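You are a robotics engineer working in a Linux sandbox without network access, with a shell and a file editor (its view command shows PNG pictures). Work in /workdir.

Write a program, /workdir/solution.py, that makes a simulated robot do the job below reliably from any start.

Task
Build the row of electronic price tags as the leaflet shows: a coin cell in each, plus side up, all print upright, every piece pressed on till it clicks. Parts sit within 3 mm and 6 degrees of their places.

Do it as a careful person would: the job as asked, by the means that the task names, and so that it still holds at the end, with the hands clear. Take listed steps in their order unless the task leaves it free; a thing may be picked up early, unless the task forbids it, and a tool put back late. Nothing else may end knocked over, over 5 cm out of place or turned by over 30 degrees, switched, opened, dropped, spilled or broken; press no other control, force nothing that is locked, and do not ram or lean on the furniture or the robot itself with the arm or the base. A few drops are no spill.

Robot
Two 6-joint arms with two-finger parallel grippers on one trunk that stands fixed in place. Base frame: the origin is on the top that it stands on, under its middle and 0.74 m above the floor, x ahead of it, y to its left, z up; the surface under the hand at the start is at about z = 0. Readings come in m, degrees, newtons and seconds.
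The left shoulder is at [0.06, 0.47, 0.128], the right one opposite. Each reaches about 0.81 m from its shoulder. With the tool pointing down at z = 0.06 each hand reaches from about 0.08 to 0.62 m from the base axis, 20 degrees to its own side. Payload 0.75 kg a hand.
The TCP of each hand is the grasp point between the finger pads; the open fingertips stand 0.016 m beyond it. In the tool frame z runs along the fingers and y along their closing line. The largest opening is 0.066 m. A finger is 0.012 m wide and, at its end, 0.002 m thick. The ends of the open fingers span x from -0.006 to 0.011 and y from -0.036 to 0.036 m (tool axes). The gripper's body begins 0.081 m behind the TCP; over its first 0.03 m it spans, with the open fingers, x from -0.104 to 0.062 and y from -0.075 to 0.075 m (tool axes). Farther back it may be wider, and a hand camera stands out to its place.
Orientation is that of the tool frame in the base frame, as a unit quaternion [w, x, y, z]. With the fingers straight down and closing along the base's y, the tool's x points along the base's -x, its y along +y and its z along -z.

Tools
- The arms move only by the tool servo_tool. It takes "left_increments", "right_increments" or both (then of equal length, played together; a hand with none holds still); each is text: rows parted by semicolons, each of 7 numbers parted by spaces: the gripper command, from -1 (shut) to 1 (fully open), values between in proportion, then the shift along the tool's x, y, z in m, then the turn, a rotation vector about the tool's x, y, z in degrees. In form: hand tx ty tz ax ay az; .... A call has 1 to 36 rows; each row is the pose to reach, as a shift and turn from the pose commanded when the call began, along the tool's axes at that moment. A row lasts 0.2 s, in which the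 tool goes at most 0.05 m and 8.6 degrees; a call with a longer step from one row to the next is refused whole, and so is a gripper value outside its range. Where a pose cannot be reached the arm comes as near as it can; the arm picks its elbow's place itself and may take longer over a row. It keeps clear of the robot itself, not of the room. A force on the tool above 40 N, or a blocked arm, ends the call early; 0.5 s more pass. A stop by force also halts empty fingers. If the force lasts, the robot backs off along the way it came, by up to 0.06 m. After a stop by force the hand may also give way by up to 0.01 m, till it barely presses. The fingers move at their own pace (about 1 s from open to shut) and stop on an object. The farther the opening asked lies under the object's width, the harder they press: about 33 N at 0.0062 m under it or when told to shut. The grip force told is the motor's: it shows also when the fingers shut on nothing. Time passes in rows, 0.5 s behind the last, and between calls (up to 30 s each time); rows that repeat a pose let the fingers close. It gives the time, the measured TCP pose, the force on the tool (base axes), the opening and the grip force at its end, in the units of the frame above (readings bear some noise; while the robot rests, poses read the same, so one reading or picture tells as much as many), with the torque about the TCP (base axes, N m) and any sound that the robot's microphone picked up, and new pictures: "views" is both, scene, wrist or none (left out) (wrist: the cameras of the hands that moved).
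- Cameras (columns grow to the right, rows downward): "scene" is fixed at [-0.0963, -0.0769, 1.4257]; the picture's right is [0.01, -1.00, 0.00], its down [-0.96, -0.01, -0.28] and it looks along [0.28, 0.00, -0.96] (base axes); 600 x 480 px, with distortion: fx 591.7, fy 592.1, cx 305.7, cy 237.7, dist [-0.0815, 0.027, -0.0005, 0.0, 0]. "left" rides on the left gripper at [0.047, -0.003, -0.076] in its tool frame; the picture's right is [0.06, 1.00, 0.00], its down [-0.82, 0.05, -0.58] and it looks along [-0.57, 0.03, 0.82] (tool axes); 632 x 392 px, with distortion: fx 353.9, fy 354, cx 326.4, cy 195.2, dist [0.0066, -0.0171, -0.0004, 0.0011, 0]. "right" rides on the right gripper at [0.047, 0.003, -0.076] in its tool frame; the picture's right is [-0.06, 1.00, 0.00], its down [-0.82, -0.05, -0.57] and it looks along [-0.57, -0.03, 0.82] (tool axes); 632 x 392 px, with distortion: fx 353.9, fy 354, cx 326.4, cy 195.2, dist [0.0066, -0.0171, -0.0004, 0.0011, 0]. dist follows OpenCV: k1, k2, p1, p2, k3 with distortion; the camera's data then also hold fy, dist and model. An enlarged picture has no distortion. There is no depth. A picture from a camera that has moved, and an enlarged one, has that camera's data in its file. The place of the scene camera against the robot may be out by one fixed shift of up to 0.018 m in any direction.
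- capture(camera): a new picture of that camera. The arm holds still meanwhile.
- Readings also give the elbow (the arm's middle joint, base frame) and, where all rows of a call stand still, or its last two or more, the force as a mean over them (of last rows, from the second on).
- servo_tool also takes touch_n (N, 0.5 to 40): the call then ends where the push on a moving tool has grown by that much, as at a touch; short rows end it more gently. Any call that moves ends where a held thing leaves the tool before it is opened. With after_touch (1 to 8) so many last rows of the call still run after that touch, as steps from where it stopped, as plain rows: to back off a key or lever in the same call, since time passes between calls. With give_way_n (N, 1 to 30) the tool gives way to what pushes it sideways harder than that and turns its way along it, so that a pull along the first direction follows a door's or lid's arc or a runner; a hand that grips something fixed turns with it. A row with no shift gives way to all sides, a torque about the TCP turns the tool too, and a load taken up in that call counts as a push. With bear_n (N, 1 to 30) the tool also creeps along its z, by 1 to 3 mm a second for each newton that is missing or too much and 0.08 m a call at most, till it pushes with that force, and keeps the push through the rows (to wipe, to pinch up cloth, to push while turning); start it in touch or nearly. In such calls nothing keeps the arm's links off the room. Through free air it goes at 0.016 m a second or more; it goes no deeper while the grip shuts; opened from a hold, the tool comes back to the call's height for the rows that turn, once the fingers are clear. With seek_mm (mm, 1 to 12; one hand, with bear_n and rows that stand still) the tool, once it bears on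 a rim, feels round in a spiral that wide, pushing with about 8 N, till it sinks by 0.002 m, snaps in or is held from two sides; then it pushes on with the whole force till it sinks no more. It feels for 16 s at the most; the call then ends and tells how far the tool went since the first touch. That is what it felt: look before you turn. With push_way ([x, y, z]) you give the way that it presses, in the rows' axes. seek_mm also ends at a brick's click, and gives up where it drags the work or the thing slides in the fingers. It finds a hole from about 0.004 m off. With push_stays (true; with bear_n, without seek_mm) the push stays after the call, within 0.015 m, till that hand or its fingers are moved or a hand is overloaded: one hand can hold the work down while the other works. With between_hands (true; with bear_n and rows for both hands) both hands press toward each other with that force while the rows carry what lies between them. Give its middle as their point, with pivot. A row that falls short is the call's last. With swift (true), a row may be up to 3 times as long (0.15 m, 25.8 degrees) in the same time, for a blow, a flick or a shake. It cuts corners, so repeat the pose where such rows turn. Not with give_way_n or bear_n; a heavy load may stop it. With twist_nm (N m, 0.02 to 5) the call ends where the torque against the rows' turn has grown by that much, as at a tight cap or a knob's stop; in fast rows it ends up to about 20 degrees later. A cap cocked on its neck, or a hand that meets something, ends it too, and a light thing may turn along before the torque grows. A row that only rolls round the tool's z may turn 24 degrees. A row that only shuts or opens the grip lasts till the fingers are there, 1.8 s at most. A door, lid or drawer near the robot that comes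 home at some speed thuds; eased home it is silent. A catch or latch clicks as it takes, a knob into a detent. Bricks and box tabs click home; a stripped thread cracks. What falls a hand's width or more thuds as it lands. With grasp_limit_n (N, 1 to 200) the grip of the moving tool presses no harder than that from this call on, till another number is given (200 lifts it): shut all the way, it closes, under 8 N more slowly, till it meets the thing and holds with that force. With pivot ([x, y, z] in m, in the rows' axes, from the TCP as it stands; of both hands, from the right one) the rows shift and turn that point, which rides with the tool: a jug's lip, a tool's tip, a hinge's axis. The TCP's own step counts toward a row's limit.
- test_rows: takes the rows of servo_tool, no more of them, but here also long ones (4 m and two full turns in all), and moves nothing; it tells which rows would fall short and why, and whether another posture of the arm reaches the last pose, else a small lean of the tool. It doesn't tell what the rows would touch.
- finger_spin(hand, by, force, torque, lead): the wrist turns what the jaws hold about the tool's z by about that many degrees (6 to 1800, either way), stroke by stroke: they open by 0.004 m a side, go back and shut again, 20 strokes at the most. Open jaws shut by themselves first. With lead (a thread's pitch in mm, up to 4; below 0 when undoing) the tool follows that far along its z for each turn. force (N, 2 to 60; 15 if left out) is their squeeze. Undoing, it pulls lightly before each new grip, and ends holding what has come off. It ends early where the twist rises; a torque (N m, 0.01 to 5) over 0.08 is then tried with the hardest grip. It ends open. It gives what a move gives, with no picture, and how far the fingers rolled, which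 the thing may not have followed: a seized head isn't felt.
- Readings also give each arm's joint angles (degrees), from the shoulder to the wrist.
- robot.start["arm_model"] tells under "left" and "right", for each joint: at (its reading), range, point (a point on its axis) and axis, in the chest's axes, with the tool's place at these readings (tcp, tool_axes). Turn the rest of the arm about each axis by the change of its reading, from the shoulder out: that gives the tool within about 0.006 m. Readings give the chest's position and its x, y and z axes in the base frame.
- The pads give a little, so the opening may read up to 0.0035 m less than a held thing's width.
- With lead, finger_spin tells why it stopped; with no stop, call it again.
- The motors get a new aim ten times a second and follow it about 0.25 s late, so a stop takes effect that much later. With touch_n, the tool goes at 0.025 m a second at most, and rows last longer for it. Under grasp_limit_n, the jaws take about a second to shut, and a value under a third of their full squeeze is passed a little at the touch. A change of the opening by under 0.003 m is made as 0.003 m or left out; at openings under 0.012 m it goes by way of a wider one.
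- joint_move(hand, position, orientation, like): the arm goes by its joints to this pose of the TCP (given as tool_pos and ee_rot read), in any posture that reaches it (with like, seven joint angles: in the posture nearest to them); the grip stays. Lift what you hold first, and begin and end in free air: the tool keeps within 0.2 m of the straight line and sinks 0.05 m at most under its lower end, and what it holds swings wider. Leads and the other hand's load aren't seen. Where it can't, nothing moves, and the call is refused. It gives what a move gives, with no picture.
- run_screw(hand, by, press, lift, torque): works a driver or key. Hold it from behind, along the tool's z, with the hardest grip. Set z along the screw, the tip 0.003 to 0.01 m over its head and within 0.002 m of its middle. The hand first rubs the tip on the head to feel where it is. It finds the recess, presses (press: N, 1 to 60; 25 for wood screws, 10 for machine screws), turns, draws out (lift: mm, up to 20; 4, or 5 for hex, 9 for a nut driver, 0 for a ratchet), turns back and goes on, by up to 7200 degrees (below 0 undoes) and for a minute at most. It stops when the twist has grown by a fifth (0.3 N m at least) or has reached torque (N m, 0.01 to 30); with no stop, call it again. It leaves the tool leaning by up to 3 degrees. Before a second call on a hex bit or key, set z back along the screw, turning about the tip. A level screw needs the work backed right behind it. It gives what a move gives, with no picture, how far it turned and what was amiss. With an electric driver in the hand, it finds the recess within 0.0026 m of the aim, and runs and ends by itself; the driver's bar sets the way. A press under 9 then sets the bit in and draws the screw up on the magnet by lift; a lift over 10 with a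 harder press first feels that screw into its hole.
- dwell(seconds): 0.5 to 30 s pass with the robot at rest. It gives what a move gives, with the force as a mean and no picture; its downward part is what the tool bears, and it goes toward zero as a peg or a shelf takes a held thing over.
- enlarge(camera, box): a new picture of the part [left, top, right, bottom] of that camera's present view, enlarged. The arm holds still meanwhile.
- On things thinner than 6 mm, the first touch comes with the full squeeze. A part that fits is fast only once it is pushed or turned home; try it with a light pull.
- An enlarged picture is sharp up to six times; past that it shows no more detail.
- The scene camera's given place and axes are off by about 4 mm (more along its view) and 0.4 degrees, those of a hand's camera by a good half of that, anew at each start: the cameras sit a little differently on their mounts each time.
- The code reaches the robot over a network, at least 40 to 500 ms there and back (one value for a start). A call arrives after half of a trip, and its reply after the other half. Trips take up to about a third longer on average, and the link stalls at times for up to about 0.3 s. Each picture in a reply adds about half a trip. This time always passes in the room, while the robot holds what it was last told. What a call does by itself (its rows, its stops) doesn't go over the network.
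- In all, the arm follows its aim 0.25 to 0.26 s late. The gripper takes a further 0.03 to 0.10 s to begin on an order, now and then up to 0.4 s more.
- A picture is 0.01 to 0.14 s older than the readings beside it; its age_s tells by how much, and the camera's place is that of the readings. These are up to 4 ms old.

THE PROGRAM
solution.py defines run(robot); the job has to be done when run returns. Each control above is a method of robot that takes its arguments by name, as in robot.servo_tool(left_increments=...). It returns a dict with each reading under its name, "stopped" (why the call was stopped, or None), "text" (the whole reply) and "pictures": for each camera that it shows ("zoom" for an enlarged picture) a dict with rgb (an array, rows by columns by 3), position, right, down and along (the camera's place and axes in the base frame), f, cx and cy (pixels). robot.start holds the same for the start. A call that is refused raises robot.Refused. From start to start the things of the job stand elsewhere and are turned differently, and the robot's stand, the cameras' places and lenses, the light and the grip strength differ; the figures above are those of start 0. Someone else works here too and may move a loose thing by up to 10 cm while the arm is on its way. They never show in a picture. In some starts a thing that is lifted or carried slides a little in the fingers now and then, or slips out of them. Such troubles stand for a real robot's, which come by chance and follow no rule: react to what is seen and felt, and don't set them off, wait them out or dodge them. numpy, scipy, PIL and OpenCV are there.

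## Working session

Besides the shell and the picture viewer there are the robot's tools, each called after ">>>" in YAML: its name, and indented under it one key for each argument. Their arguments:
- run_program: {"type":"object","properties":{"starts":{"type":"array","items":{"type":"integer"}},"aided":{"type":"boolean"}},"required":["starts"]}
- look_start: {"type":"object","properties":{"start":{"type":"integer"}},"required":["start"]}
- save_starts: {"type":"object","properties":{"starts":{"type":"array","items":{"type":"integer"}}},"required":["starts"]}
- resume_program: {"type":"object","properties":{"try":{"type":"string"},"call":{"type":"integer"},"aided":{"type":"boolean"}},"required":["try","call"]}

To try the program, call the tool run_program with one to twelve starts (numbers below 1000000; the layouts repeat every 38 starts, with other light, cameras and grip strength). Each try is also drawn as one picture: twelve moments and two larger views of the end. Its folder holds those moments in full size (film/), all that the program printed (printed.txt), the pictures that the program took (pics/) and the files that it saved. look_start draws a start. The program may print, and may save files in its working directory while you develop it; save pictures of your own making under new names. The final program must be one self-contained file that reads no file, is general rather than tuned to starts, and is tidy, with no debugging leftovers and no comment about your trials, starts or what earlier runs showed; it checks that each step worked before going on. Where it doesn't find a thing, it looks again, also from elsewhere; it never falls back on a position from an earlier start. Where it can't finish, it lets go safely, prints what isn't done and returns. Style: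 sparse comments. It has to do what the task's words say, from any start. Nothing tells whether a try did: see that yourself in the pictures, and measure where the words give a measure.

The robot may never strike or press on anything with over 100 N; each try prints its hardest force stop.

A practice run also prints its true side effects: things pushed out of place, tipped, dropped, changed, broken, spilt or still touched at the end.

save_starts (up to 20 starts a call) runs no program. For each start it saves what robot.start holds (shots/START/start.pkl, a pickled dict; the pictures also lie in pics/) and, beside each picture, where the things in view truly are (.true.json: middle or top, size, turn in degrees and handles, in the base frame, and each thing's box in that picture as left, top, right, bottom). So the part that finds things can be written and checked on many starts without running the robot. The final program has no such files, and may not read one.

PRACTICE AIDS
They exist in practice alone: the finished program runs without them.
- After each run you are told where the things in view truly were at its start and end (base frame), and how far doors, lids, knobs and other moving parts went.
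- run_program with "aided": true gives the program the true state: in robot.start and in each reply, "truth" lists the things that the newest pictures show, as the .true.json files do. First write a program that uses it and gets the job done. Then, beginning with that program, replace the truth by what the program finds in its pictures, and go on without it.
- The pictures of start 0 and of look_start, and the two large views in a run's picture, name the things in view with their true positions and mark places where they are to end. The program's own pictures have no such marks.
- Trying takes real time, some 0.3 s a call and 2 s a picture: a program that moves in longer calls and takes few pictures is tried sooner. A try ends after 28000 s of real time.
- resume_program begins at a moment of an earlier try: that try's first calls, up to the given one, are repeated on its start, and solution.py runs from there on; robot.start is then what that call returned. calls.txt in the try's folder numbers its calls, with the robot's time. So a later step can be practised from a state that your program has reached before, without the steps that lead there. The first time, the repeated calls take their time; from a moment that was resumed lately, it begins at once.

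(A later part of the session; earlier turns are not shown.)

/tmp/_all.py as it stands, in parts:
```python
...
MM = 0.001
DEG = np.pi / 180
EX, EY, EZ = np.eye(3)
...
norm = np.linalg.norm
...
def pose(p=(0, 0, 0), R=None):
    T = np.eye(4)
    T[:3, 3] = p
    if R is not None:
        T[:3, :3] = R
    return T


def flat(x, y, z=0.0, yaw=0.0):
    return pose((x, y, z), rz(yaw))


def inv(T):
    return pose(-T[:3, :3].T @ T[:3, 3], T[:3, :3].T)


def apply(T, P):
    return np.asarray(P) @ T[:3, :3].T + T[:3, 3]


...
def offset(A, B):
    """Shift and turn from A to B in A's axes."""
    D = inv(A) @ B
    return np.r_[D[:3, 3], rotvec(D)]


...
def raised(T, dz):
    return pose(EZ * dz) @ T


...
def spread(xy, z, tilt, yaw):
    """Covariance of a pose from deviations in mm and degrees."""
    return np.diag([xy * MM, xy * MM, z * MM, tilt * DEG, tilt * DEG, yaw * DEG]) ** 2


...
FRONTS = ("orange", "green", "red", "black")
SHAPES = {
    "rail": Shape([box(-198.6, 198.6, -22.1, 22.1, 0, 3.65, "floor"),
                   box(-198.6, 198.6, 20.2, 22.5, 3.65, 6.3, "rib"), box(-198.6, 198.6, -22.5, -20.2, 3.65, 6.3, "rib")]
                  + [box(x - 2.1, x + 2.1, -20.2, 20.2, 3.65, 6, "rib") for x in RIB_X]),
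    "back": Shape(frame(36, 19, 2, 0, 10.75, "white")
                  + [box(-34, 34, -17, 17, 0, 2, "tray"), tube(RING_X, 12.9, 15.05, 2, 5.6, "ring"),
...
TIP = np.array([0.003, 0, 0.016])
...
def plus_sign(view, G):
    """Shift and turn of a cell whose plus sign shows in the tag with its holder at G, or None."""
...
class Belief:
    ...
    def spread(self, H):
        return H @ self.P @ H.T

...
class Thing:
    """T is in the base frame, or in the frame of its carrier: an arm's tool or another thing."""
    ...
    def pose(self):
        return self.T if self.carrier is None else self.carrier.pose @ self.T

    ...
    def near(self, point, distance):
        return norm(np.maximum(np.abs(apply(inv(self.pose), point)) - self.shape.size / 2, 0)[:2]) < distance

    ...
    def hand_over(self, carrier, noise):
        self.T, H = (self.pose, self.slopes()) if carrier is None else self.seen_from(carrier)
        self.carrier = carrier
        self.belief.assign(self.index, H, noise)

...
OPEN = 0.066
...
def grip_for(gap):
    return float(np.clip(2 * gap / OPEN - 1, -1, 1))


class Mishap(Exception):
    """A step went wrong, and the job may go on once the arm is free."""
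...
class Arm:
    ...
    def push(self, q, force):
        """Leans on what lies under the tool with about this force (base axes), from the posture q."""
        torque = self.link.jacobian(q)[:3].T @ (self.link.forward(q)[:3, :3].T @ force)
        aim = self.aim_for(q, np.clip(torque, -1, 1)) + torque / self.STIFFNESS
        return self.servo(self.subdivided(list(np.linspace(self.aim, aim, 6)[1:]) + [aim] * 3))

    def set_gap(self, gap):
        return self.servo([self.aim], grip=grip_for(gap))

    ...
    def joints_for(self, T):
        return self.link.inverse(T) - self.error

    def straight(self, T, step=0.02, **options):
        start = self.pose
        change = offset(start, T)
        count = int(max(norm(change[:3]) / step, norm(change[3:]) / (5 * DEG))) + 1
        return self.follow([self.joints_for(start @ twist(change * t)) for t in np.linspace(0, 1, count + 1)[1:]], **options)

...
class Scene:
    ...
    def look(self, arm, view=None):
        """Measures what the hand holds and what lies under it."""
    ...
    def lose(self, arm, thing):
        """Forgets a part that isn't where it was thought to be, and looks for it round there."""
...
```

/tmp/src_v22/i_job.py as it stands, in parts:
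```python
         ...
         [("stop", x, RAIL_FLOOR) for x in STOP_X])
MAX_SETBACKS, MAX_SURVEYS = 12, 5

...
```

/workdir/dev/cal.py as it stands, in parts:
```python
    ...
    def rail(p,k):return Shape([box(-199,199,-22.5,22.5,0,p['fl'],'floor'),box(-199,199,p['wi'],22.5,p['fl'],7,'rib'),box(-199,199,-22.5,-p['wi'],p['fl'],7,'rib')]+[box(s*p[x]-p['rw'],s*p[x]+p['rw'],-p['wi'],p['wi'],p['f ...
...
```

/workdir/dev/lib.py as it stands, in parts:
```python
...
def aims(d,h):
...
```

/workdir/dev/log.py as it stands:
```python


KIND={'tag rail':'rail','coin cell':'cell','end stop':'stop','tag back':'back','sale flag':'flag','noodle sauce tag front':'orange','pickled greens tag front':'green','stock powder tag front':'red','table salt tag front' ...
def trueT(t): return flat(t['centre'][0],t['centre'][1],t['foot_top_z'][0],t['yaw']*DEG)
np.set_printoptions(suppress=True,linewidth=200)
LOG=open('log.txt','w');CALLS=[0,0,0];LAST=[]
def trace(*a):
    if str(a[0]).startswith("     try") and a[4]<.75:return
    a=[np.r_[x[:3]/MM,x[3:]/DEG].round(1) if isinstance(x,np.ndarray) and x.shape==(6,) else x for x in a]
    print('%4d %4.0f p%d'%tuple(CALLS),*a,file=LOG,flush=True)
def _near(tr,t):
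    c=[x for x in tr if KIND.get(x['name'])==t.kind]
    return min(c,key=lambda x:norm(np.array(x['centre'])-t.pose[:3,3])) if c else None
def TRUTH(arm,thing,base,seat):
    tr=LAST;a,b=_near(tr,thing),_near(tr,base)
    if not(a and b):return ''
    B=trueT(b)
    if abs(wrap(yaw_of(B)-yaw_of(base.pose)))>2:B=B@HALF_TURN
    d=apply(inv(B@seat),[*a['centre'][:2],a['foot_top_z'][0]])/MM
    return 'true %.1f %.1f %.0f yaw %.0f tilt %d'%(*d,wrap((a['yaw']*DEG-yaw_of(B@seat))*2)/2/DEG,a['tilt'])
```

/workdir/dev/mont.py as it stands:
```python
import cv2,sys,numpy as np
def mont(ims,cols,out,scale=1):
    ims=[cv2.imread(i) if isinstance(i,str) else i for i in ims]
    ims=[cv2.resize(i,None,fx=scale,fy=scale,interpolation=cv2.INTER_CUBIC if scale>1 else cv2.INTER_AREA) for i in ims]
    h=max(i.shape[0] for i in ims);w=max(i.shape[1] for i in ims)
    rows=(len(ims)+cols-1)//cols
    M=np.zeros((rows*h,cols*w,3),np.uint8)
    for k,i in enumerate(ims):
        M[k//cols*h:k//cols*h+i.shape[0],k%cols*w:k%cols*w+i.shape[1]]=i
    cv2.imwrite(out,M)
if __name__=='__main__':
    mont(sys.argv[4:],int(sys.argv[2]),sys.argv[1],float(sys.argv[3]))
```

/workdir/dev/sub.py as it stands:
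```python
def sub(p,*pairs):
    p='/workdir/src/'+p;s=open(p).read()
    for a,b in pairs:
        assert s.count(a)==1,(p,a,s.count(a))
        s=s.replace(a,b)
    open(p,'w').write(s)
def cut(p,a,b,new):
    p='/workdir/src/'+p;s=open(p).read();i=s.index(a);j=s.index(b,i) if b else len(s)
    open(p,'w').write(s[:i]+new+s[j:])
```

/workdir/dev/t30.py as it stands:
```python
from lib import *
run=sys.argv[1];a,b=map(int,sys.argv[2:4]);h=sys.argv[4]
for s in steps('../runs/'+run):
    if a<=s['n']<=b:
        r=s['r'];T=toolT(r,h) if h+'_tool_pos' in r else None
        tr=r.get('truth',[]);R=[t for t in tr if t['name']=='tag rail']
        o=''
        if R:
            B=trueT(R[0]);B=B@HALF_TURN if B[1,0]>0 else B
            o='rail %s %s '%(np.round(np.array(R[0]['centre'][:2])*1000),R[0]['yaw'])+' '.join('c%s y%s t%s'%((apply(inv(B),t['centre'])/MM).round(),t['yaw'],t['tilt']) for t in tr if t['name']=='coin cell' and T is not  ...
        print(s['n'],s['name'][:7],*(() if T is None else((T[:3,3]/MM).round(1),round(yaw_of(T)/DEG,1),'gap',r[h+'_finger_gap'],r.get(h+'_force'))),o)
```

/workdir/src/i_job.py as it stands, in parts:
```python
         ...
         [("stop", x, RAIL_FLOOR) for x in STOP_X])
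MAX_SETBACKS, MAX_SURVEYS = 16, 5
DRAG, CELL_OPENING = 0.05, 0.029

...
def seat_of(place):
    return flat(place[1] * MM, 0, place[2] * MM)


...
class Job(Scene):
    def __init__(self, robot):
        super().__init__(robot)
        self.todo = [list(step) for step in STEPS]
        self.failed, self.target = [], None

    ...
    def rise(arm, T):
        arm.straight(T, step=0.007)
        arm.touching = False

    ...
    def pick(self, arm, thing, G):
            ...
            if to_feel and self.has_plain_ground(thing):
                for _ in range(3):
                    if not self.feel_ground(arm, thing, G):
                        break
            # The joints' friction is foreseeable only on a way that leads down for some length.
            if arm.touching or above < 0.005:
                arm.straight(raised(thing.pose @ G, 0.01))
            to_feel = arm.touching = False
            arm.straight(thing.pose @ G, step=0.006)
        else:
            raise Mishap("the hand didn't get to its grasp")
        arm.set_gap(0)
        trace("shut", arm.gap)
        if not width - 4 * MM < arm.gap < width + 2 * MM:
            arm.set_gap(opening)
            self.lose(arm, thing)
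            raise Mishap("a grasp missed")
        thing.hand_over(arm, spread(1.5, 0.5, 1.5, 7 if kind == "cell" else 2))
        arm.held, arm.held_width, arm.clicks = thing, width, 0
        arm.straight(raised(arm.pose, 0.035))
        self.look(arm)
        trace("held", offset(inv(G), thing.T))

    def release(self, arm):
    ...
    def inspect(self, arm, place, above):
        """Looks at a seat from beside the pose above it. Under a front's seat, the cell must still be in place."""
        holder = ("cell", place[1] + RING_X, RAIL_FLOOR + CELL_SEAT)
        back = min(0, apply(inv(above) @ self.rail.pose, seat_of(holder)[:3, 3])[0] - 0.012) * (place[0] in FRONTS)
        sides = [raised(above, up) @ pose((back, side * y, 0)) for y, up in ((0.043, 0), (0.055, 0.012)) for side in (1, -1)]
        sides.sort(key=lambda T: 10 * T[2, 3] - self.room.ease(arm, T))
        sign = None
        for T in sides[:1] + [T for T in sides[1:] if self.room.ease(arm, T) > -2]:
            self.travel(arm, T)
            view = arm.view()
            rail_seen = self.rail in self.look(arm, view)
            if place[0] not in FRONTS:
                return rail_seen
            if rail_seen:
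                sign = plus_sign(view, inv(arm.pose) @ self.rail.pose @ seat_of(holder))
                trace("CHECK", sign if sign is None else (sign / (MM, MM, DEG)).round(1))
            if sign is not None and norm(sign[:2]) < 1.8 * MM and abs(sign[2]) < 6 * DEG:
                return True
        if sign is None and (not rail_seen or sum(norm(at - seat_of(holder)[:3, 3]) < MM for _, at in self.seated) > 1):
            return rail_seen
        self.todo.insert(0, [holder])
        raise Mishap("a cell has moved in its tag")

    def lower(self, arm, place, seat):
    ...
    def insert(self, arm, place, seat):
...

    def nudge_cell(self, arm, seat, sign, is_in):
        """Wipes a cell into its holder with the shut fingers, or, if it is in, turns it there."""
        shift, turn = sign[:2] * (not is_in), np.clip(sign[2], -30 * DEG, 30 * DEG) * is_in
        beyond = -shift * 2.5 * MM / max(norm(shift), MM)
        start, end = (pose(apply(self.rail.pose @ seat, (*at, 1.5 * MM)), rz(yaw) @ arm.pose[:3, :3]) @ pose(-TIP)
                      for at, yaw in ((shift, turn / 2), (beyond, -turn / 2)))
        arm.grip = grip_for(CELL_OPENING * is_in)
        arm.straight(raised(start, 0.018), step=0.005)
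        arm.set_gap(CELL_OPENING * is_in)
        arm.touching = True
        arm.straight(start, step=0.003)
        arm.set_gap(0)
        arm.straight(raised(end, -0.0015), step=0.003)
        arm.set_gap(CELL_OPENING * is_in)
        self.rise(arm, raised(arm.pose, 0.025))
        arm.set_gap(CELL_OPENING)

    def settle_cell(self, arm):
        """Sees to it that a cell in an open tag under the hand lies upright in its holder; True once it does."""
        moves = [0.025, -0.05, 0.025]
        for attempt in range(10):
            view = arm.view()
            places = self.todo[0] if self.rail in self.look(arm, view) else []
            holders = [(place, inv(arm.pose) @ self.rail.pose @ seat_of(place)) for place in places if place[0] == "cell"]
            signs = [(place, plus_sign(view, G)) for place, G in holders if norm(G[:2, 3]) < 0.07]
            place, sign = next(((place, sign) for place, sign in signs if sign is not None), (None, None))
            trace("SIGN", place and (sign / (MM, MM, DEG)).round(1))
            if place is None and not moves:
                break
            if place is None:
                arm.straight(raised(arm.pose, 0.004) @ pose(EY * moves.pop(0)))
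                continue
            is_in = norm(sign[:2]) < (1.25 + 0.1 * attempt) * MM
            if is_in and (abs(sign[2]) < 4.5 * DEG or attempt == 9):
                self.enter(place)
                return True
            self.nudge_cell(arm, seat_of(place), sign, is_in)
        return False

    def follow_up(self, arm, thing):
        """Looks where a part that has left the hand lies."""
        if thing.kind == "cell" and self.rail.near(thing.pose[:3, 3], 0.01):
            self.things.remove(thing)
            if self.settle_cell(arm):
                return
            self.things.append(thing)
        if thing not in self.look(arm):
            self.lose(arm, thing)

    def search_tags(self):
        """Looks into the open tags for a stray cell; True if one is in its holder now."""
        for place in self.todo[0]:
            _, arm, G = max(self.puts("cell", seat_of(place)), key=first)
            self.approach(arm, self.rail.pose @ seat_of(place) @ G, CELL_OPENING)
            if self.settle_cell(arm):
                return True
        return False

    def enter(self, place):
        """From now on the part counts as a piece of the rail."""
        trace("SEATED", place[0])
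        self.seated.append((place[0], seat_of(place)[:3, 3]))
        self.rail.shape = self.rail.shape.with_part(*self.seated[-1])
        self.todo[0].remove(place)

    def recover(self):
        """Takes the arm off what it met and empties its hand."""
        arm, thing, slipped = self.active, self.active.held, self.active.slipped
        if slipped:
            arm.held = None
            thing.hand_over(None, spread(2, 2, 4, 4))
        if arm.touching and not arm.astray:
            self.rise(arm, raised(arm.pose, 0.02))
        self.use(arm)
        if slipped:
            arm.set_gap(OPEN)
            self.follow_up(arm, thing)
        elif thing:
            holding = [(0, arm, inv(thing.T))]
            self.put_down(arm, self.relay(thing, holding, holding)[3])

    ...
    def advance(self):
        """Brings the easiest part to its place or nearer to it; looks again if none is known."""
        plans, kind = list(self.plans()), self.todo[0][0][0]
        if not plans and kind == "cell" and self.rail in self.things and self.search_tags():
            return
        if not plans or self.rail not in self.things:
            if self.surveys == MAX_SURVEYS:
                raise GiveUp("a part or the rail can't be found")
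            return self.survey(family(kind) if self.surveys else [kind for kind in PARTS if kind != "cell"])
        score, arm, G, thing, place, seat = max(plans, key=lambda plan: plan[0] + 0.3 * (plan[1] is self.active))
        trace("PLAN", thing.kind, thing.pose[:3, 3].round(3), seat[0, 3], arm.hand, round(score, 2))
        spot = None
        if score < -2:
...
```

View /workdir/dev/m.png

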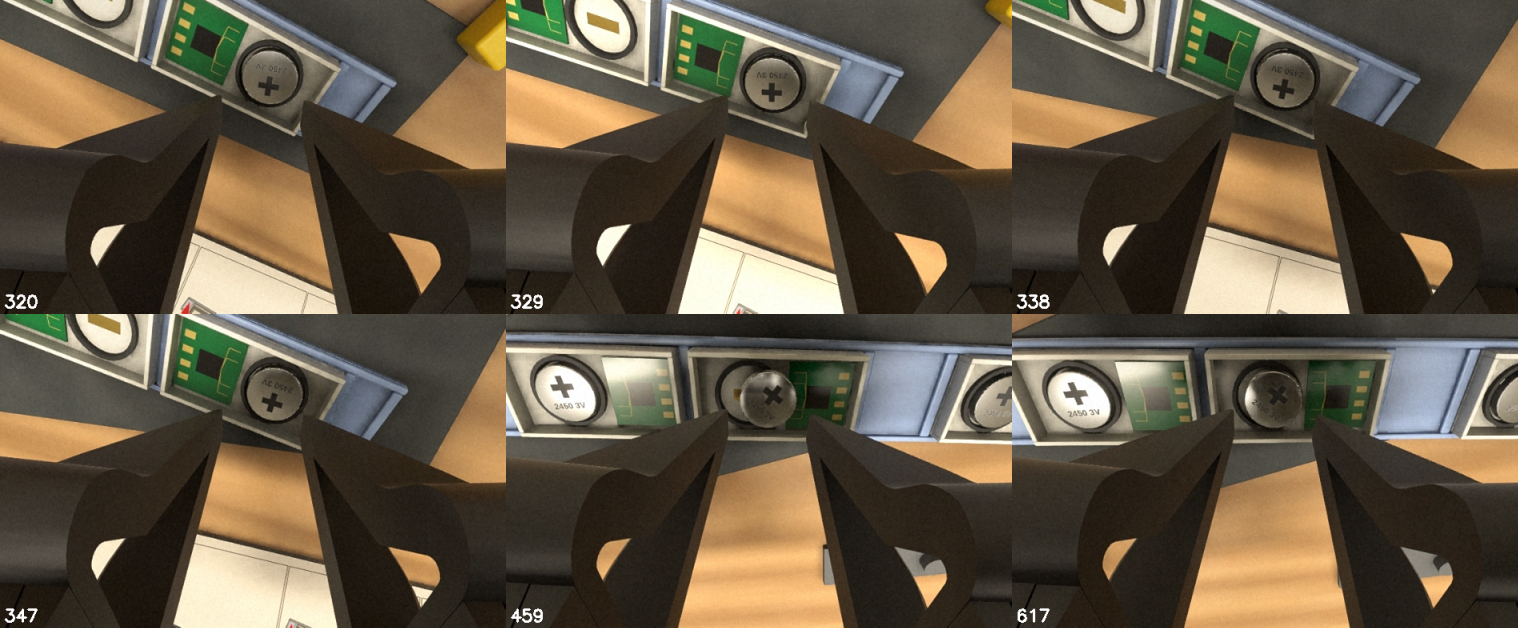

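```bash
cd /workdir; sed -n '223,262p' runs/024_start24/log.txt | cut -c1-150; grep -h -B1 -E " shut " runs/02[34]_*/log.txt | grep -v '^--' | awk '/pick miss/{k=$6} /shut/{print k,$5}' | sort | awk '{a[$1]=a[$1]" "$2*1000} END{for(k in a)print k,a[k]}' | cut -c1-420; cd dev; python3 t30.py 024_start0 389 398 right | cut -c1-150
```

```text
 172  355 p57 PLAN cell [0.219 0.066 0.015] 0.123 right -0.01
 175  361 p58    see cell 1.0 79 [ 0.6 -0.9 -3.  -9.3  0.9  1.8] 9
 175  361 p58    see cell 0.8 82 [ 0.8 -1.1 -3.8 -2.9 -2.1 -1.3] 2
 175  361 p58    see stand 0.89 268 [-0.3  0.3 -0.5  3.7  0.7 -0.1] 6
 175  361 p58 pick miss cell [-2.6 -0.7 54.7] 2
 177  364 p59    see cell 0.87 82 [ 0.  -0.2 -0.  -3.2  0.9 -0.1] 2
 177  364 p59    see cell 0.95 74 [ 0.   0.  -0.  -1.5 -0.9 -0.5] 1
 177  364 p59    see stand 0.85 222 [ 0.3 -0.5 -1.1  0.8  0.2 -0.1] 2
 177  364 p59 pick miss cell [-1.6 -0.7 19.9] 1
 180  369 p60    see cell 0.94 83 [-0.5 -0.6 -0.4 -1.4 -0.2 -0.2] 1
 180  369 p60 FELT right cell 0.9 [ 49.5   4.1 -79.2]
 183  372 p61    see cell 0.93 83 [ 0.4 -0.6 -0.6 -1.3  0.5 -0.4] 1
 183  372 p61    see cell 0.95 60 [-0.4  0.2  1.  -3.4  1.4 -0.4] 3
 183  372 p61    see stand 0.72 173 [ 0.3 -0.1 -0.   0.6 -0.5  0.2] 2
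 183  372 p61 pick miss cell [-1.4 -1.1 -1.3] 1
 186  375 p62    see cell 0.94 84 [ 0.2  0.6  0.1  0.8 -0.  -0.7] 1
 186  375 p62    see cell 0.97 58 [-0.3 -0.   0.4 -2.9  1.3 -0.3] 2
 186  375 p62    see stand 0.8 181 [ 0.  -0.2 -0.4 -0.1 -0.4  0.1] 1
 186  375 p62 pick miss cell [1.6 0.2 2.3] 0
 189  378 p63    see cell 0.94 84 [-0.1 -0.1  0.  -0.3  0.3 -0.2] 0
 189  378 p63    see cell 0.96 53 [-0.3  0.   0.8 -3.3  0.8 -0.3] 2
 189  378 p63 pick miss cell [ 1.7 -0.5 -1.6] 0
 192  381 p64    see cell 0.94 83 [ 0.4 -0.5 -0.5 -0.3  0.3  0.2] 0
 192  381 p64    see cell 0.96 54 [-0.4  0.   0.8 -2.4  1.2 -0.3] 1
 192  381 p64    see stand 0.73 186 [-0.1 -0.5 -1.2 -0.1  0.3 -0.1] 3
 192  381 p64 pick miss cell [ 1.2 -2.4 -0.7] 1
 195  384 p65    see cell 0.95 81 [-0.3 -0.1 -0.1 -0.1  0.2 -0.1] 0
 195  384 p65    see cell 0.96 52 [-0.5  0.2  1.1 -1.7  0.5 -0.1] 1
 195  384 p65 pick miss cell [ 0.3 -2.7 -4.7] 1
 198  387 p66    see cell 0.93 83 [ 0.1  0.2 -0.3 -0.2  0.4  0.2] 0
 198  387 p66    see cell 0.96 56 [-0.4  0.1  0.9 -2.6  1.2 -0.1] 1
 198  387 p66 pick miss cell [ 0.8 -0.4 -1.6] 0
 201  390 p67    see cell 0.92 83 [ 0.1  0.1  0.6  0.8  0.6 -0.2] 0
 201  390 p67    see cell 0.98 58 [-0.6  0.1  0.8 -2.2  1.  -0.6] 1
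 201  390 p67    see stand 0.81 173 [ 0.1 -0.1 -0.2  0.1 -0.4  0.1] 1
 201  390 p67 pick miss cell [1.3 3.1 3.6] 1
 203  393 p67 MISHAP the hand didn't get to its grasp
 203  393 p67 PLAN cell [0.216 0.015 0.014] 0.123 right -0.01
 206  397 p68    see cell 0.85 82 [-0.1 -0.7 -1.7 -6.   1.   1.8] 5
 206  397 p68    see cell 0.88 84 [-0.9 -0.7 -2.5 -0.3  2.1  0.3] 1
orange  36.7 36.7 36.7 36.7 36.8 36.9
flag  28.8 28.8 36.7 36.7 36.9 36.9 37 37 37
cell  0 0 0 22.7 22.7 22.7 22.7 22.7 22.7 22.7 22.7 22.7 22.7 22.8 22.8 22.8 22.8 22.8 22.8 22.8 22.8 22.8 22.9 22.9 22.9 22.9 22.9 22.9 22.9 22.9 22.9 22.9 22.9 22.9 22.9 22.9 22.9 22.9 22.9 22.9 22.9 22.9 22.9 22.9 22.9 22.9 22.9 22.9 23
red  36.7 36.7 36.7 36.8 36.9
back  36.7 36.7 36.7 36.7 36.7 36.7 36.7 36.7 36.7 36.7 36.7 36.7 36.7 36.7 36.8 36.8 36.8 36.8 36.8 36.9 36.9 36.9 36.9 36.9 36.9 36.9 36.9 36.9 36.9 36.9 36.9 36.9 36.9 36.9 36.9 36.9 37 37.2
black  36.7 36.7 36.7 36.7 36.8 36.9
stop  14.7 14.8 14.8 14.8 36.7 36.7 36.7 36.8 36.8 36.9 36.9 37 37 37
green  36.7 36.7 36.7 36.7 36.7 36.7 36.7 36.8 36.8 36.9
389 capture rail [385. -49.] -92.0 
390 servo_t [ 376.5 -173.4   46.3] 26.3 gap 0.0291 [0.2, 0.2, -1.4] rail [385. -49.] -92.0 c[123.   1.  10.] y-74.0 t0
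391 servo_t [ 376.5 -173.4   46.4] 26.3 gap 0.0291 [0.6, -0.2, -1.2] rail [385. -49.] -92.0 c[123.   1.  10.] y-74.0 t0
392 servo_t [ 377.1 -174.5   28.7] 26.4 gap 0.0291 [-0.5, -0.7, -0.7] rail [385. -49.] -92.0 c[123.   1.  10.] y-74.0 t0
393 servo_t [ 377.1 -174.4   28.9] 26.4 gap 0.0229 [-0.1, 0.6, -0.1] rail [385. -50.] -92.0 c[123.   1.  10.] y-74.0 t0
394 servo_t [ 376.6 -172.3   28.9] 8.3 gap 0.0229 [2.2, 2.5, 3.0] rail [385. -50.] -92.0 c[122.   1.  10.] y-92.0 t0
395 servo_t [ 376.6 -171.6   28.8] 8.4 gap 0.0288 [1.5, 1.7, -0.2] rail [385. -50.] -92.0 c[122.   1.  10.] y-92.0 t0
396 servo_t [ 376.1 -171.8   55.2] 8.7 gap 0.0288 [-0.6, -0.7, -1.6] rail [385. -50.] -92.0 c[122.   1.  10.] y-92.0 t0
397 servo_t [ 376.2 -171.8   55.3] 8.7 gap 0.0288 [-1.2, -2.1, -1.4] rail [385. -50.] -92.0 c[122.   1.  10.] y-92.0 t0
398 capture rail [385. -50.] -92.0 
```

```bash
cd /workdir/dev; cat > t31.py <<'E'
from lib import *
d='../runs/'+sys.argv[1];h=sys.argv[2];t0,t1=map(float,sys.argv[3:5])
for m in aims(d,h):
    if t0<=m['r']['time_s']<=t1:print(round(m['r']['time_s']),len(m['rows']),'dq',((m['q']-m['q0'])/DEG).round(2)[:5],'q-a',((m['q']-m['a'])/DEG).round(2)[:5],'z',round(m['r'][h+'_tool_pos'][2]*1e3,1))
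E
python3 t31.py 024_start24 right 360 394
```

```text
361 14 dq [ 24.39  11.64 -24.01  -1.15  11.98] q-a [ 0.16  0.7   1.35  0.15 -0.09] z 86.8
364 7 dq [-0.72  1.58  3.73  1.6  -4.77] q-a [0.13 1.34 0.53 0.17 0.42] z 52.0
366 10 dq [-0.37  1.55  2.69  0.55 -4.68] q-a [ 0.11  1.34  0.02 -0.15  0.51] z 23.2
369 8 dq [ 0.04 -0.09  0.18 -0.12 -0.13] q-a [ 0.11 -0.19 -0.14  0.06 -0.13] z 23.1
370 4 dq [-0.05 -0.95 -2.12  0.31  3.16] q-a [ 0.23  1.12  0.9  -0.29 -0.29] z 43.3
372 4 dq [ 0.01  0.59  1.12  0.19 -1.07] q-a [ 0.24  1.24  0.98 -0.09  0.15] z 31.7
373 3 dq [-0.07 -0.59 -1.4   0.31  1.24] q-a [ 0.26  1.07  0.72 -0.07 -0.28] z 44.8
375 4 dq [-0.36  0.6   0.76  0.05 -0.97] q-a [-0.08  1.17  0.46 -0.04  0.21] z 35.0
376 3 dq [ 0.02  0.03 -1.75 -0.11  1.56] q-a [-0.09  1.64 -0.35 -0.03  0.35] z 43.8
378 4 dq [-0.02  0.39  1.68  0.02 -1.57] q-a [-0.11  1.55  0.2  -0.02  0.34] z 31.3
379 3 dq [ 0.01 -0.77 -0.68  0.09  1.47] q-a [-0.08  1.29  0.49  0.02  0.37] z 42.3
381 4 dq [ 0.03  0.2   1.66 -0.13 -1.79] q-a [-0.04  1.03  1.12 -0.12  0.14] z 31.8
382 3 dq [-0.01  0.01 -1.8   0.22  1.38] q-a [-0.04  1.52  0.29 -0.01  0.06] z 41.1
384 4 dq [ 0.07  0.31  1.92 -0.14 -1.68] q-a [ 0.02  1.35  1.14 -0.15 -0.11] z 28.1
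385 3 dq [-0.03 -0.9  -1.01  0.22  1.49] q-a [-0.01  0.97  1.28  0.04 -0.13] z 42.1
387 4 dq [-0.01  1.01  0.2  -0.13 -1.13] q-a [-0.02  1.46  0.55 -0.08  0.22] z 31.2
388 3 dq [-0.01 -0.25 -1.62  0.08  1.54] q-a [-0.01  1.75 -0.13 -0.01  0.33] z 42.1
390 4 dq [ 0.02 -0.14  1.37  0.1  -1.92] q-a [ 0.02  1.21  0.1   0.08 -0.04] z 36.5
391 3 dq [-0.05 -0.41 -0.72  0.01  1.85] q-a [-0.06  1.34  0.22  0.13  0.36] z 44.1
393 4 dq [ 0.06  0.66  1.39 -0.24 -2.01] q-a [-0.01  1.52  0.54 -0.11 -0.1 ] z 30.4
```

```bash
cd /workdir/dev; cp -r ../src /tmp/src_v23; cat > _e.py <<'E'
from sub import *
cut('i_job.py','    def nudge_cell(','    def follow_up(','''    def over_seat(self, arm, seat, shift, height):
        """The tool, turned as it is, with its fingertips at this place of a seat."""
        return pose(apply(self.rail.pose @ seat, (*shift, height)), arm.pose[:3, :3]) @ pose(-TIP)

    def wipe_cell(self, arm, seat, shift, force):
        """Draws a cell off its holder's rim under the shut fingertips."""
        way = -shift / norm(shift)
        arm.straight(self.over_seat(arm, seat, shift, 0.02), step=0.005, grip=-1.0)
        arm.set_gap(0)
        arm.touching = True
        arm.straight(self.over_seat(arm, seat, shift, 0.004), step=0.003)
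        arm.push(arm.joints_for(self.over_seat(arm, seat, way * MM, 0.004)), self.rail.pose[:3, :3] @ (*way * force, -force))
        arm.push(arm.q, 0 * EZ)
        self.rise(arm, raised(arm.pose, 0.025))

    def lift_cell(self, arm, seat, sign):
        """Takes a cell out of its holder; False if the fingers miss it or catch the holder, too."""
        arm.straight(self.over_seat(arm, seat, sign[:2], 0.016), step=0.005, grip=grip_for(CELL_OPENING))
        self.look(arm)
        arm.touching = True
        arm.straight(self.over_seat(arm, seat, sign[:2], 0.002), step=0.002)
        if self.grip(arm, SHAPES["cell"].size[0], CELL_OPENING):
            cell = Thing(self.belief, "cell", seat @ flat(*sign[:2], 0, sign[2]), spread(1, 0.3, 1, 2), self.rail)
            self.things.append(cell)
            self.lift(arm, cell)
            return True
        self.rise(arm, raised(arm.pose, 0.025))
        return False

    def settle_cell(self, arm):
        """Gets a cell in an open tag under the hand into its holder, or out again if it lies turned. False if none shows."""
        moves, found = [0.025, -0.05, 0.025], False
        for attempt in range(10):
            arm.set_gap(CELL_OPENING)
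            view = arm.view()
            places = self.todo[0] if self.rail in self.look(arm, view) else []
            holders = [(place, inv(arm.pose) @ self.rail.pose @ seat_of(place)) for place in places if place[0] == "cell"]
            signs = [(place, plus_sign(view, G)) for place, G in holders if norm(G[:2, 3]) < 0.07]
            place, sign = next(((place, sign) for place, sign in signs if sign is not None), (None, None))
            trace("SIGN", place and (sign / (MM, MM, DEG)).round(1))
            if place is None and not moves:
                return False
            if place is None:
                arm.straight(raised(arm.pose, 0.004) @ pose(EY * moves.pop(0)))
                continue
            seat = seat_of(place)
            self.things = [thing for thing in self.things if thing.kind != "cell" or not thing.near(apply(self.rail.pose @ seat, (*sign[:2], 0)), 0.008)]
            if norm(sign[:2]) > (1.25 + 0.05 * attempt) * MM:
                self.wipe_cell(arm, seat, sign[:2], 2 + 0.4 * attempt)
            elif abs(sign[2]) < 5.5 * DEG:
                self.enter(place)
                return True
            elif self.lift_cell(arm, seat, sign):
                return True
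        self.stray_cell = True
        raise Mishap("a cell won't lie right in its holder")

''')
sub('i_job.py',
('moves, found = [0.025, -0.05, 0.025], False','moves = [0.025, -0.05, 0.025]'),
('DRAG, CELL_OPENING = 0.05, 0.029','DRAG, CELL_OPENING = 0.05, 0.028'),
('self.failed, self.target = [], None','self.failed, self.target, self.stray_cell = [], None, False'),
('''            arm.straight(thing.pose @ G, step=0.006)
''','''            arm.straight(thing.pose @ G, step=0.003)
'''),
('''        arm.set_gap(0)
        trace("shut", arm.gap)
        if not width - 4 * MM < arm.gap < width + 2 * MM:
            arm.set_gap(opening)
            self.lose(arm, thing)
            raise Mishap("a grasp missed")
        thing.hand_over(arm, spread(1.5, 0.5, 1.5, 7 if kind == "cell" else 2))
        arm.held, arm.held_width, arm.clicks = thing, width, 0
        arm.straight(raised(arm.pose, 0.035))
        self.look(arm)
        trace("held", offset(inv(G), thing.T))
''','''        if not self.grip(arm, width, opening):
            self.lose(arm, thing)
            raise Mishap("a grasp missed")
        self.lift(arm, thing)
        trace("held", offset(inv(G), thing.T))

    @staticmethod
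    def grip(arm, width, opening):
        """Shuts the fingers, and opens them again unless they hold a thing of this width."""
        arm.set_gap(0)
        trace("shut", arm.gap)
        if width - 4 * MM < arm.gap < width + 0.3 * MM:
            return True
        arm.set_gap(opening)
        return False

    def lift(self, arm, thing):
        thing.hand_over(arm, spread(1.5, 0.5, 1.5, 7 if thing.kind == "cell" else 2))
        arm.held, arm.held_width, arm.clicks, arm.touching = thing, arm.gap, 0, False
        arm.straight(raised(arm.pose, 0.035))
        self.look(arm)
'''),
('''        if not plans and kind == "cell" and self.rail in self.things and self.search_tags():
''','''        if (self.stray_cell or not plans) and kind == "cell" and self.rail in self.things and self.search_tags():
'''),
('''        """Looks into the open tags for a stray cell; True if one is in its holder now."""
''','''        """Looks into the open tags for a stray cell; True if one was seen to."""
        self.stray_cell = False
'''),
('''        """Looks at a seat from beside the pose above it. Under a front's seat, the cell must still be in place."""''',
 '''        """Looks at a seat from beside the pose above it. A cell's must be empty; a front's must have its cell in place."""'''),
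('''            if place[0] not in FRONTS:
                return rail_seen
''','''            if place[0] == "cell" and rail_seen and plus_sign(view, inv(arm.pose) @ self.rail.pose @ seat_of(place)) is not None:
                self.stray_cell = True
                raise Mishap("a tag has a cell already")
            if place[0] not in FRONTS:
                return rail_seen
'''),
('''        self.todo.insert(0, [holder])
''','''        self.todo.insert(0, [holder])
        self.stray_cell = True
'''),
('''            arm.set_gap(OPEN)
            self.follow_up(arm, thing)
        elif thing:
''','''            arm.set_gap(OPEN)
            self.follow_up(arm, thing)
        if arm.held:
            thing = arm.held
'''),
('MAX_SETBACKS, MAX_SURVEYS = 16, 5','MAX_SETBACKS, MAX_SURVEYS = 12, 5'),
)
E
python3 _e.py; cat > fault.py <<'E'


# dev only: lets go of cells off their holders
_lower=Job.lower;OFF=[(4,0,12),(-4,0,-12),(0,4,12),(-7,3,-15),(14,-3,15),(2,-3,-10),(3,7,10),(-2.5,0,0),(-3,-3,0),(3,3,0)]
def _l(self,arm,place,seat):
    if place[0]!='cell' or not OFF:return _lower(self,arm,place,seat)
    x,y,a=OFF.pop(0);g=lambda h:self.rail.pose@seat@flat(x*MM,y*MM,h,a*DEG)@inv(arm.held.T)
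    self.inspect(arm,place,g(.04));arm.straight(g(.02));self.look(arm);arm.touching=True;arm.straight(g(.004+.003*(abs(y)>5)),step=.003);trace('FAULT',x,y,a);return True
Job.lower=_l
STEPS=STEPS[:2]
E
cd ..; dev/build.sh dev/log.py dev/rec.py dev/fault.py; grep -n "held_width" src/*.py
```

```text
1860 solution.py
src/e_arm.py:84:        self.held, self.held_width, self.touching, self.astray = None, 0.0, False, True
src/e_arm.py:132:        return self.held is not None and self.gap < self.held_width * 0.7
src/i_job.py:274:        arm.held, arm.held_width, arm.clicks, arm.touching = thing, arm.gap, 0, False
src/i_job.py:279:        arm.set_gap(arm.gap + (0.006 if arm.held_width < 0.03 else 0.012))
```

>>> run_program:
  starts: [24,1]
  aided: true

```text
start 24: the program ran to its end; ended at 1651 s after 996 calls; force stops 0; side effects: none; picture: runs/025_start24/film.png
truly, at the start (base frame, m): tag rail middle [0.37, 0.056, 0.007], turned -82.0 degrees; coin cell middle [0.22, 0.066, 0.016], turned -92.0 degrees; coin cell middle [0.219, 0.016, 0.016], turned -92.0 degrees; coin cell middle [0.217, -0.033, 0.016], turned -92.0 degrees; coin cell middle [0.216, -0.083, 0.016], turned -92.0 degrees; tag back middle [0.173, 0.193, 0.006], turned 164.0 degrees; noodle sauce tag front middle [0.317, -0.124, 0.006], turned -141.0 degrees; tag back middle [0.111, 0.279, 0.006], turned -67.0 degrees; pickled greens tag front middle [0.17, -0.254, 0.005], turned -148.0 degrees; sale flag middle [0.231, -0.367, 0.008], turned -49.0 degrees; tag back middle [0.359, 0.302, 0.007], turned 36.0 degrees; stock powder tag front middle [0.27, -0.496, 0.005], turned 0.0 degrees; tag back middle [0.234, 0.324, 0.006], turned -175.0 degrees; table salt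 tag front middle [0.306, -0.307, 0.005], turned 87.0 degrees; end stop middle [0.101, 0.003, 0.008], turned 0.0 degrees; rubber mat middle [0.37, 0.056, 0.002], turned -82.0 degrees
truly, at the end (base frame, m): tag rail middle [0.37, 0.065, 0.007], turned -81.0 degrees; coin cell middle [0.348, 0.211, 0.013], turned -80.0 degrees; coin cell middle [0.377, 0.021, 0.013], turned -80.0 degrees; coin cell middle [0.36, 0.134, 0.013], turned -83.0 degrees; end stop middle [0.278, 0.266, 0.01], turned 87.0 degrees; tag back middle [0.379, 0.009, 0.013], turned -82.0 degrees; pickled greens tag front middle [0.17, -0.254, 0.005], turned -148.0 degrees; sale flag middle [0.231, -0.367, 0.008], turned -49.0 degrees; tag back middle [0.35, 0.199, 0.013], turned -82.0 degrees; stock powder tag front middle [0.27, -0.496, 0.005], turned 0.0 degrees; tag back middle [0.361, 0.122, 0.013], turned -82.0 degrees; table salt tag front middle [0.306, -0.307, 0.005], turned 87.0 degrees; end stop middle [0.101, 0.003, 0.008], turned 0.0 degrees; price tag chart middle [0.583, -0.24, 0.133], turned -93.0 degrees; price tag leaflet middle [0.586, 0.237, 0.133], turned -89.0 degrees

start 1: the program ran to its end; ended at 2436 s after 1218 calls; force stops 0; side effects: none; picture: runs/025_start1/film.png
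truly, at the start (base frame, m): tag rail middle [0.361, -0.014, 0.007], turned -92.0 degrees; coin cell middle [0.232, 0.058, 0.016], turned -85.0 degrees; coin cell middle [0.237, 0.008, 0.016], turned -85.0 degrees; coin cell middle [0.241, -0.042, 0.016], turned -85.0 degrees; coin cell middle [0.246, -0.092, 0.016], turned -85.0 degrees; end stop middle [0.345, 0.3, 0.008], turned 69.0 degrees; tag back middle [0.134, -0.056, 0.006], turned -77.0 degrees; noodle sauce tag front middle [0.388, -0.493, 0.005], turned -86.0 degrees; tag back middle [0.07, 0.104, 0.006], turned 32.0 degrees; pickled greens tag front middle [0.42, -0.319, 0.005], turned -168.0 degrees; sale flag middle [0.16, -0.141, 0.008], turned -135.0 degrees; tag back middle [0.229, 0.388, 0.006], turned -35.0 degrees; stock powder tag front middle [0.151, -0.233, 0.005], turned -132.0 degrees; tag back middle [0.435, 0.093, 0.007], turned 69.0 degrees; table salt tag front middle [0.269, -0.224, 0.005], turned -4.0 degrees; end stop middle [0.274, -0.384, 0.008], turned -57.0 degrees
truly, at the end (base frame, m): tag rail middle [0.367, -0.02, 0.007], turned -92.0 degrees; coin cell middle [0.363, -0.066, 0.018], turned -94.0 degrees; coin cell middle [0.37, 0.049, 0.013], turned -93.0 degrees; coin cell middle [0.362, -0.143, 0.013], turned -92.0 degrees; end stop middle [0.345, 0.3, 0.008], turned 69.0 degrees; tag back middle [0.364, -0.077, 0.013], turned -92.0 degrees; noodle sauce tag front middle [0.388, -0.493, 0.005], turned -86.0 degrees; tag back middle [0.372, 0.115, 0.013], turned -93.0 degrees; pickled greens tag front middle [0.42, -0.319, 0.005], turned -168.0 degrees; sale flag middle [0.16, -0.141, 0.008], turned -135.0 degrees; tag back middle [0.369, 0.037, 0.013], turned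 -92.0 degrees; stock powder tag front middle [0.151, -0.233, 0.005], turned -132.0 degrees; tag back middle [0.361, -0.155, 0.013], turned -92.0 degrees; table salt tag front middle [0.269, -0.224, 0.005], turned -4.0 degrees; end stop middle [0.274, -0.384, 0.008], turned -57.0 degrees; price tag chart middle [0.583, -0.247, 0.133], turned -92.0 degrees
Stopped: a part or the rail can't be found. Not fitted: cell
```

```bash
cd /workdir; for s in 24 1; do echo == $s; grep -E "FAULT|SIGN|SEATED cell|MISHAP|LOSE|PLAN cell|shut|!! .*(stop|reach|thud)" runs/025_start$s/log.txt | sed -n '5,$p' | awk '{n=$1;$1=$2=$3="";t=$0;gsub(/ +/," ",t); if(t~/PLAN/)printf "\n%s P%s",n,substr(t,11); else printf " |%s", t}' | sed 's/SIGN //g;s/\[ /[/g' | cut -c1-700; echo; done
```

```text
== 24
 | shut 0.0368 | shut 0.0368 | shut 0.0368
186 P [0.219 0.065 0.015] 0.123 right -0.01 | shut 0.0228 | FAULT 4 0 12 | [3.3 0.1 10. ] | [0.4 -0.1 7. ] | shut 0.0 | [0.5 -0.4 10. ] | shut 0.0227
241 P [0.216 0.014 0.014] 0.123 right -0.01 | shut 0.0228 | FAULT -4 0 -12 | [-3.2 -0.1 -12. ] | [-2.9 -0.1 -12. ] | [-0.3 -0.1 -14. ] | shut 0.0228
302 P [0.214 -0.036 0.013] 0.123 right -0.01 | shut 0.0228 | FAULT 0 4 12 | [0.8 1.9 10. ] | [0.5 1.6 10. ] | [-0.2 0.1 10. ] | shut 0.0228
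355 P [0.212 -0.086 0.013] 0.123 right -0.01 | shut 0.0228 | FAULT -7 3 -15 | [-5.5 0.9 -13. ] | [-5.5 1.2 -14. ] | [-4.1 1.2 -16. ] | [-3.8 1.2 -15. ] | [-3.6 1.2 -15. ] | [-1.9 0.7 -16. ] | [0.1 -0. -17. ] | shut 0.0228
440 P [0.38 -0.221 -0.001] 0.123 right -0.01 | shut 0.0228 | FAULT 14 -3 15 | [16.8 -2.3 15. ] | [9.7 -2.6 8. ] | [5.8 -1.1 6. ] | [4. 0.1 9. ] | [2.3 -2.1 10. ] | None | None | [-1.1 0.5 -80. ] | shut 0.0227
526 P [0.302 -0.218 0. ] 0.123 right -0.01 | shut 0.0228 | FAULT 2 -3 -10 | [2.1 -2.1 -12. ] | [2.1 -2.1 -11. ] | [2.1 -2.1 -11. ] | [1.6 -1.6 -11. ] | [0. -0.6 -9. ] | shut 0.0228
604 P [0.242 -0.178 -0. ] 0.123 right -0.01 | shut 0.0228 | FAULT 3 7 10 | [-0.6 1.7 12. ] | [-0.3 1.2 12. ] | shut 0.0228
653 P [0.402 -0.278 -0. ] 0.123 right -0.01 | shut 0.0228 | FAULT -2.5 0 0 | [0.6 0.1 1. ] | SEATED cell
686 P [0.384 -0.22 -0. ] 0.045 right -0.47 | shut 0.0228 | FAULT -3 -3 0 | [0.1 -0.1 83. ] | shut 0.0 | [0.1 -0.1 83. ] | shut 0.0228
732 P [0.321 -0.22 0. ] 0.045 right -0.46 | shut 0.0228 | FAULT 3 3 0 | [3.4 1.1 -1. ] | [0.3 0.4 1. ] | SEATED cell
771 P [0.241 -0.18 0. ] -0.147 right -9.01 | shut 0.0228
793 P [0.278 0. 0.001] -0.069 left -0.01 | shut 0.0228 | [-0.3 0.6 -1. ] | SEATED cell
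822 P [0.399 -0.22 -0. ] -0.147 left -9.01 | shut 0.023
845 P [0.28 -0.001 -0. ] -0.147 left -0.01 | shut 0.023 | MISHAP a cell part didn't go home
960 P [0.261 0.159 0.001] -0.147 left -0.01 | shut 0.0228 | [-0.2 0.4 1. ] | SEATED cell

== 1
 | shut 0.0368
178 P [0.231 0.059 0.014] 0.123 right -0.01 | shut 0.0228 | FAULT 4 0 12 | [-0.1 1.1 -79. ] | shut 0.0228
220 P [0.236 0.007 0.013] 0.045 right -0.01 | shut 0.0228 | FAULT -4 0 -12 | [-2.2 -0.6 -13. ] | [0.5 0.2 -13. ] | shut 0.0228
276 P [0.241 -0.041 0.014] 0.123 right -0.01 | shut 0.0228 | FAULT 0 4 12 | [-0.1 2.4 12. ] | [0. -0.1 14. ] | shut 0.0226
327 P [0.246 -0.09 0.014] 0.045 right -0.01 | shut 0.0228 | FAULT -7 3 -15 | [-8.9 2.7 -16. ] | [-5.9 1.5 -16. ] | [-5.6 1.5 -15. ] | [-4.3 1.2 -15. ] | [-4.3 1.2 -14. ] | [-3.8 1. -15. ] | [-3.5 0.9 -14. ] | [-3. 0.9 -14. ] | [-2. 0.9 -14. ] | [-1.8 0.9 -14. ] | MISHAP a cell won't lie right in its holder | None | None | None | None | None | None | None | None | [-1.3 0.7 -15. ] | [-1.3 0.5 -15. ] | [0.7 -0. -15. ] | shut 0.0 | None | [0.2 0.2 -15. ] | shut 0.0228
499 P [0.322 -0.299 0. ] 0.045 right -0.01 | shut 0.0226 | FAULT 14 -3 15 | [11. -8.1 5. ] | [0.9 0.4 -83. ] | shut 0.0 | [-0.2 -1.4 5. ] | None | None | None | None | LOSE cell [0.355 -0.074 0.014]
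567 P [0.24 -0.299 0.002] 0.045 right -0.01 | shut 0.0228 | FAULT 2 -3 -10 | [1.6 0.7 -11. ] | [-0.2 -0.2 78. ] | shut 0.0038 | [0.6 0. 104. ] | shut 0.0 | [-10.1 3.7 11. ] | [-3.4 1.9 11. ] | [-0.4 0.4 11. ] | shut 0.0232
646 P [0.363 -0.38 0.002] 0.123 right -0.01 | shut 0.0228 | FAULT 3 7 10 | None | None | None | None
680 P [0.08 -0.099 0.001] 0.123 right -0.01 | shut 0.0228 | MISHAP a tag has a cell already | None | None | None | None | None | None | None | None | None | None | None | None | [2.8 4.1 10. ] | [1.1 1.1 6. ] | [-0.1 -0.6 7. ] | shut 0.0228
782 P [0.32 -0.299 0.003] 0.045 right -0.01 | shut 0.0232 | FAULT -3 -3 0 | [-1.9 1.6 -2. ] | [-1.1 1.4 -1. ] | [-1.1 1.4 -2. ] | [-1.1 1.1 -2. ] | [0.9 -0.1 -1. ] | SEATED cell
841 P [0.361 -0.379 0.002] 0.123 right -0.01 | shut 0.0228 | FAULT 3 3 0 | [3.9 2.4 3. ] | [2.9 1.1 2. ] | [2.6 0.9 2. ] | None | None | [2.9 0.9 -2. ] | None | None
909 P [0.239 -0.299 0.001] 0.123 right -0.01 | shut 0.0228 | MISHAP a tag has a cell already | None | None | None | None | None | None | None | None | [-0.2 0.4 -9. ] | shut 0.0228
978 P [0.32 -0.3 0.001] 0.123 right -0.01 | shut 0.0228 | [0.1 0.6 1. ] | SEATED cell
1006 P [0.24 -0.299 0.001] -0.069 right -1.66 | shut 0.0228 | [0.2 -0.1 -1. ] | SEATED cell | None | None | None | None | None | None | None | None | None | None | None | None | None | None | None | None | None | None | None | None
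```

```bash
cd /workdir; grep -E "plus|lost rail" runs/025_start1/log.txt | awk '{printf "%s:%s ",$1,($4=="lost"?"LR":$5)}' | cut -c1-2200; echo; sed -n '/^ 845 .*PLAN/,/^ 960 /p' runs/025_start24/log.txt | grep -E "miss|down|held|hover" | cut -c16-120 | head -40
```

```text
32:LR 32:LR 32:LR 200:0.43 207:0.83 248:0.45 255:0.84 263:0.87 298:0.44 305:0.84 313:0.7 344:0.43 351:0.78 359:0.82 367:0.82 375:0.81 383:0.8 391:0.81 399:0.82 407:0.81 415:0.83 423:0.81 434:0.44 437:0.43 440:0.45 440:0.43 443:0.44 446:0.44 449:0.44 449:0.44 452:0.45 455:0.45 459:0.84 467:0.85 475:0.8 483:LR 486:0.84 486:0.43 519:0.46 526:0.75 526:0.41 534:0.88 542:0.88 550:LR 553:LR 556:LR 559:LR 560:LR 586:0.43 593:0.9 601:0.92 609:0.9 617:0.93 625:0.93 633:0.93 663:0.44 670:0.46 673:0.42 673:0.46 676:0.44 679:0.48 703:0.72 715:0.47 718:0.44 721:0.44 721:0.44 724:0.45 727:0.45 730:0.47 733:0.45 733:0.43 736:0.43 740:0.45 743:0.46 746:0.45 746:0.47 749:0.44 752:0.77 760:0.8 768:0.73 802:0.44 809:0.92 817:0.93 825:0.93 833:0.93 841:0.93 860:0.44 867:0.89 875:0.89 883:0.89 891:0.42 894:0.41 897:0.88 905:0.41 908:0.41 928:0.87 940:0.44 943:0.43 946:0.44 946:0.45 949:0.44 952:0.45 955:0.46 958:0.45 958:0.43 961:0.47 965:0.9 995:0.45 1006:0.9 1024:0.42 1035:0.62 1040:0.45 1043:0.45 1046:0.43 1049:0.44 1082:0.45 1085:0.44 1088:0.44 1091:0.46 1124:0.45 1127:0.44 1130:0.45 1133:0.45 1166:0.44 1169:0.44 1172:0.44 1175:0.44 1208:0.44 1211:0.44 1214:0.45 1217:0.45 

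pick miss cell [ 0.7  1.2 55.2] 2
pick miss cell [-1.3  0.9 17. ] 2
pick miss cell [ 1.8 -0.2 -1.4] 0
pick miss cell [-0.6  2.4  0.4] 1
pick miss cell [-0.7 -0.1 -1.1] 0
pick miss cell [ 0.3  2.2 -0.3] 0
pick miss cell [ 0.6  0.6 -1. ] 0
pick miss cell [-0.6  0.9 -1. ] 0
held [-0.  -0.9  0.9 -1.2  0.5 -0.3]
hover [0. 0.] [0. 0.]
  miss cell [-0.1  0.2  6.  -0.  -0.1 -0.4] True True true -0.6 -1.5 6 yaw -3 tilt 2
  miss cell [ 0.3  0.   1.9  0.5 -0.6 -0.6] True True true 0.3 -1.6 1 yaw -3 tilt 2
down 0 0.56
hover [0. 0.] [0.1 0. ]
  miss cell [-0.6 -0.1  6.5 -0.1  0.1 -0.4] True True true -0.6 -1.5 6 yaw -2 tilt 1
  miss cell [ 0.4  0.5  2.1  0.2 -0.3 -0.5] True True true 0.5 -0.6 2 yaw -2 tilt 1
down 1 0.4
hover [0. 0.] [0.3 0.3]
  miss cell [-0.1  0.4  6.8 -0.1  0.1 -0.5] True True true -0.5 -0.5 6 yaw -2 tilt 1
  miss cell [ 0.3  0.2  2.1  0.4 -0.4 -0.3] True True true 0.5 -0.6 1 yaw -1 tilt 1
down 2 0.44
hover [0. 0.] [0.5 0.4]
  miss cell [-0.5 -0.3  6.2 -0.  -0.1 -0.2] True True true -0.6 -1.5 6 yaw -1 tilt 1
  miss cell [-0.7 -0.1  2.3  0.5 -0.3 -0.3] True True true -0.6 -1.5 2 yaw -1 tilt 1
down 3 0.23
hover [0.2 0. ] [0.1 0.3]
  miss cell [ 0.1  0.1  6.9 -0.1 -0.  -0.2] True True true 0.5 -0.6 6 yaw -1 tilt 0
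  miss cell [-0.7  0.4  2.2  0.5 -0.3 -0.1] True True true -0.5 -0.5 2 yaw -1 tilt 1
down 4 0.19
hover [0.2 0. ] [-0.4  0.6]
  miss cell [-0.9 -0.5  4.8 -0.1  0.1 -0.1] True True true -0.6 -1.5 4 yaw -1 tilt 0
  miss cell [ 1.2  0.4  2.2  0.3 -0.4 -0.1] True True true 1.5 -0.8 2 yaw -1 tilt 1
down 5 0.12
hover [ 0.2 -0.2] [0.1 0.8]
  miss cell [ 0.1 -0.1  7.2 -0.1 -0.  -0.1] True True true 0.5 -0.6 7 yaw -1 tilt 0
  miss cell [ 0.8  0.5  2.3  0.2 -0.3  0.2] True True true 0.5 1.9 2 yaw -1 tilt 1
down 6 0.08
hover [ 0.2 -0.5] [0.4 1.2]
  miss cell [-0.4 -0.7  6.9 -0.2  0.1  0.1] True True true -0.6 1.1 6 yaw -1 tilt 1
  miss cell [ 0.9 -0.4  2.4  0.2 -0.3  0.3] True True true 0.5 1.9 2 yaw -1 tilt 1
```

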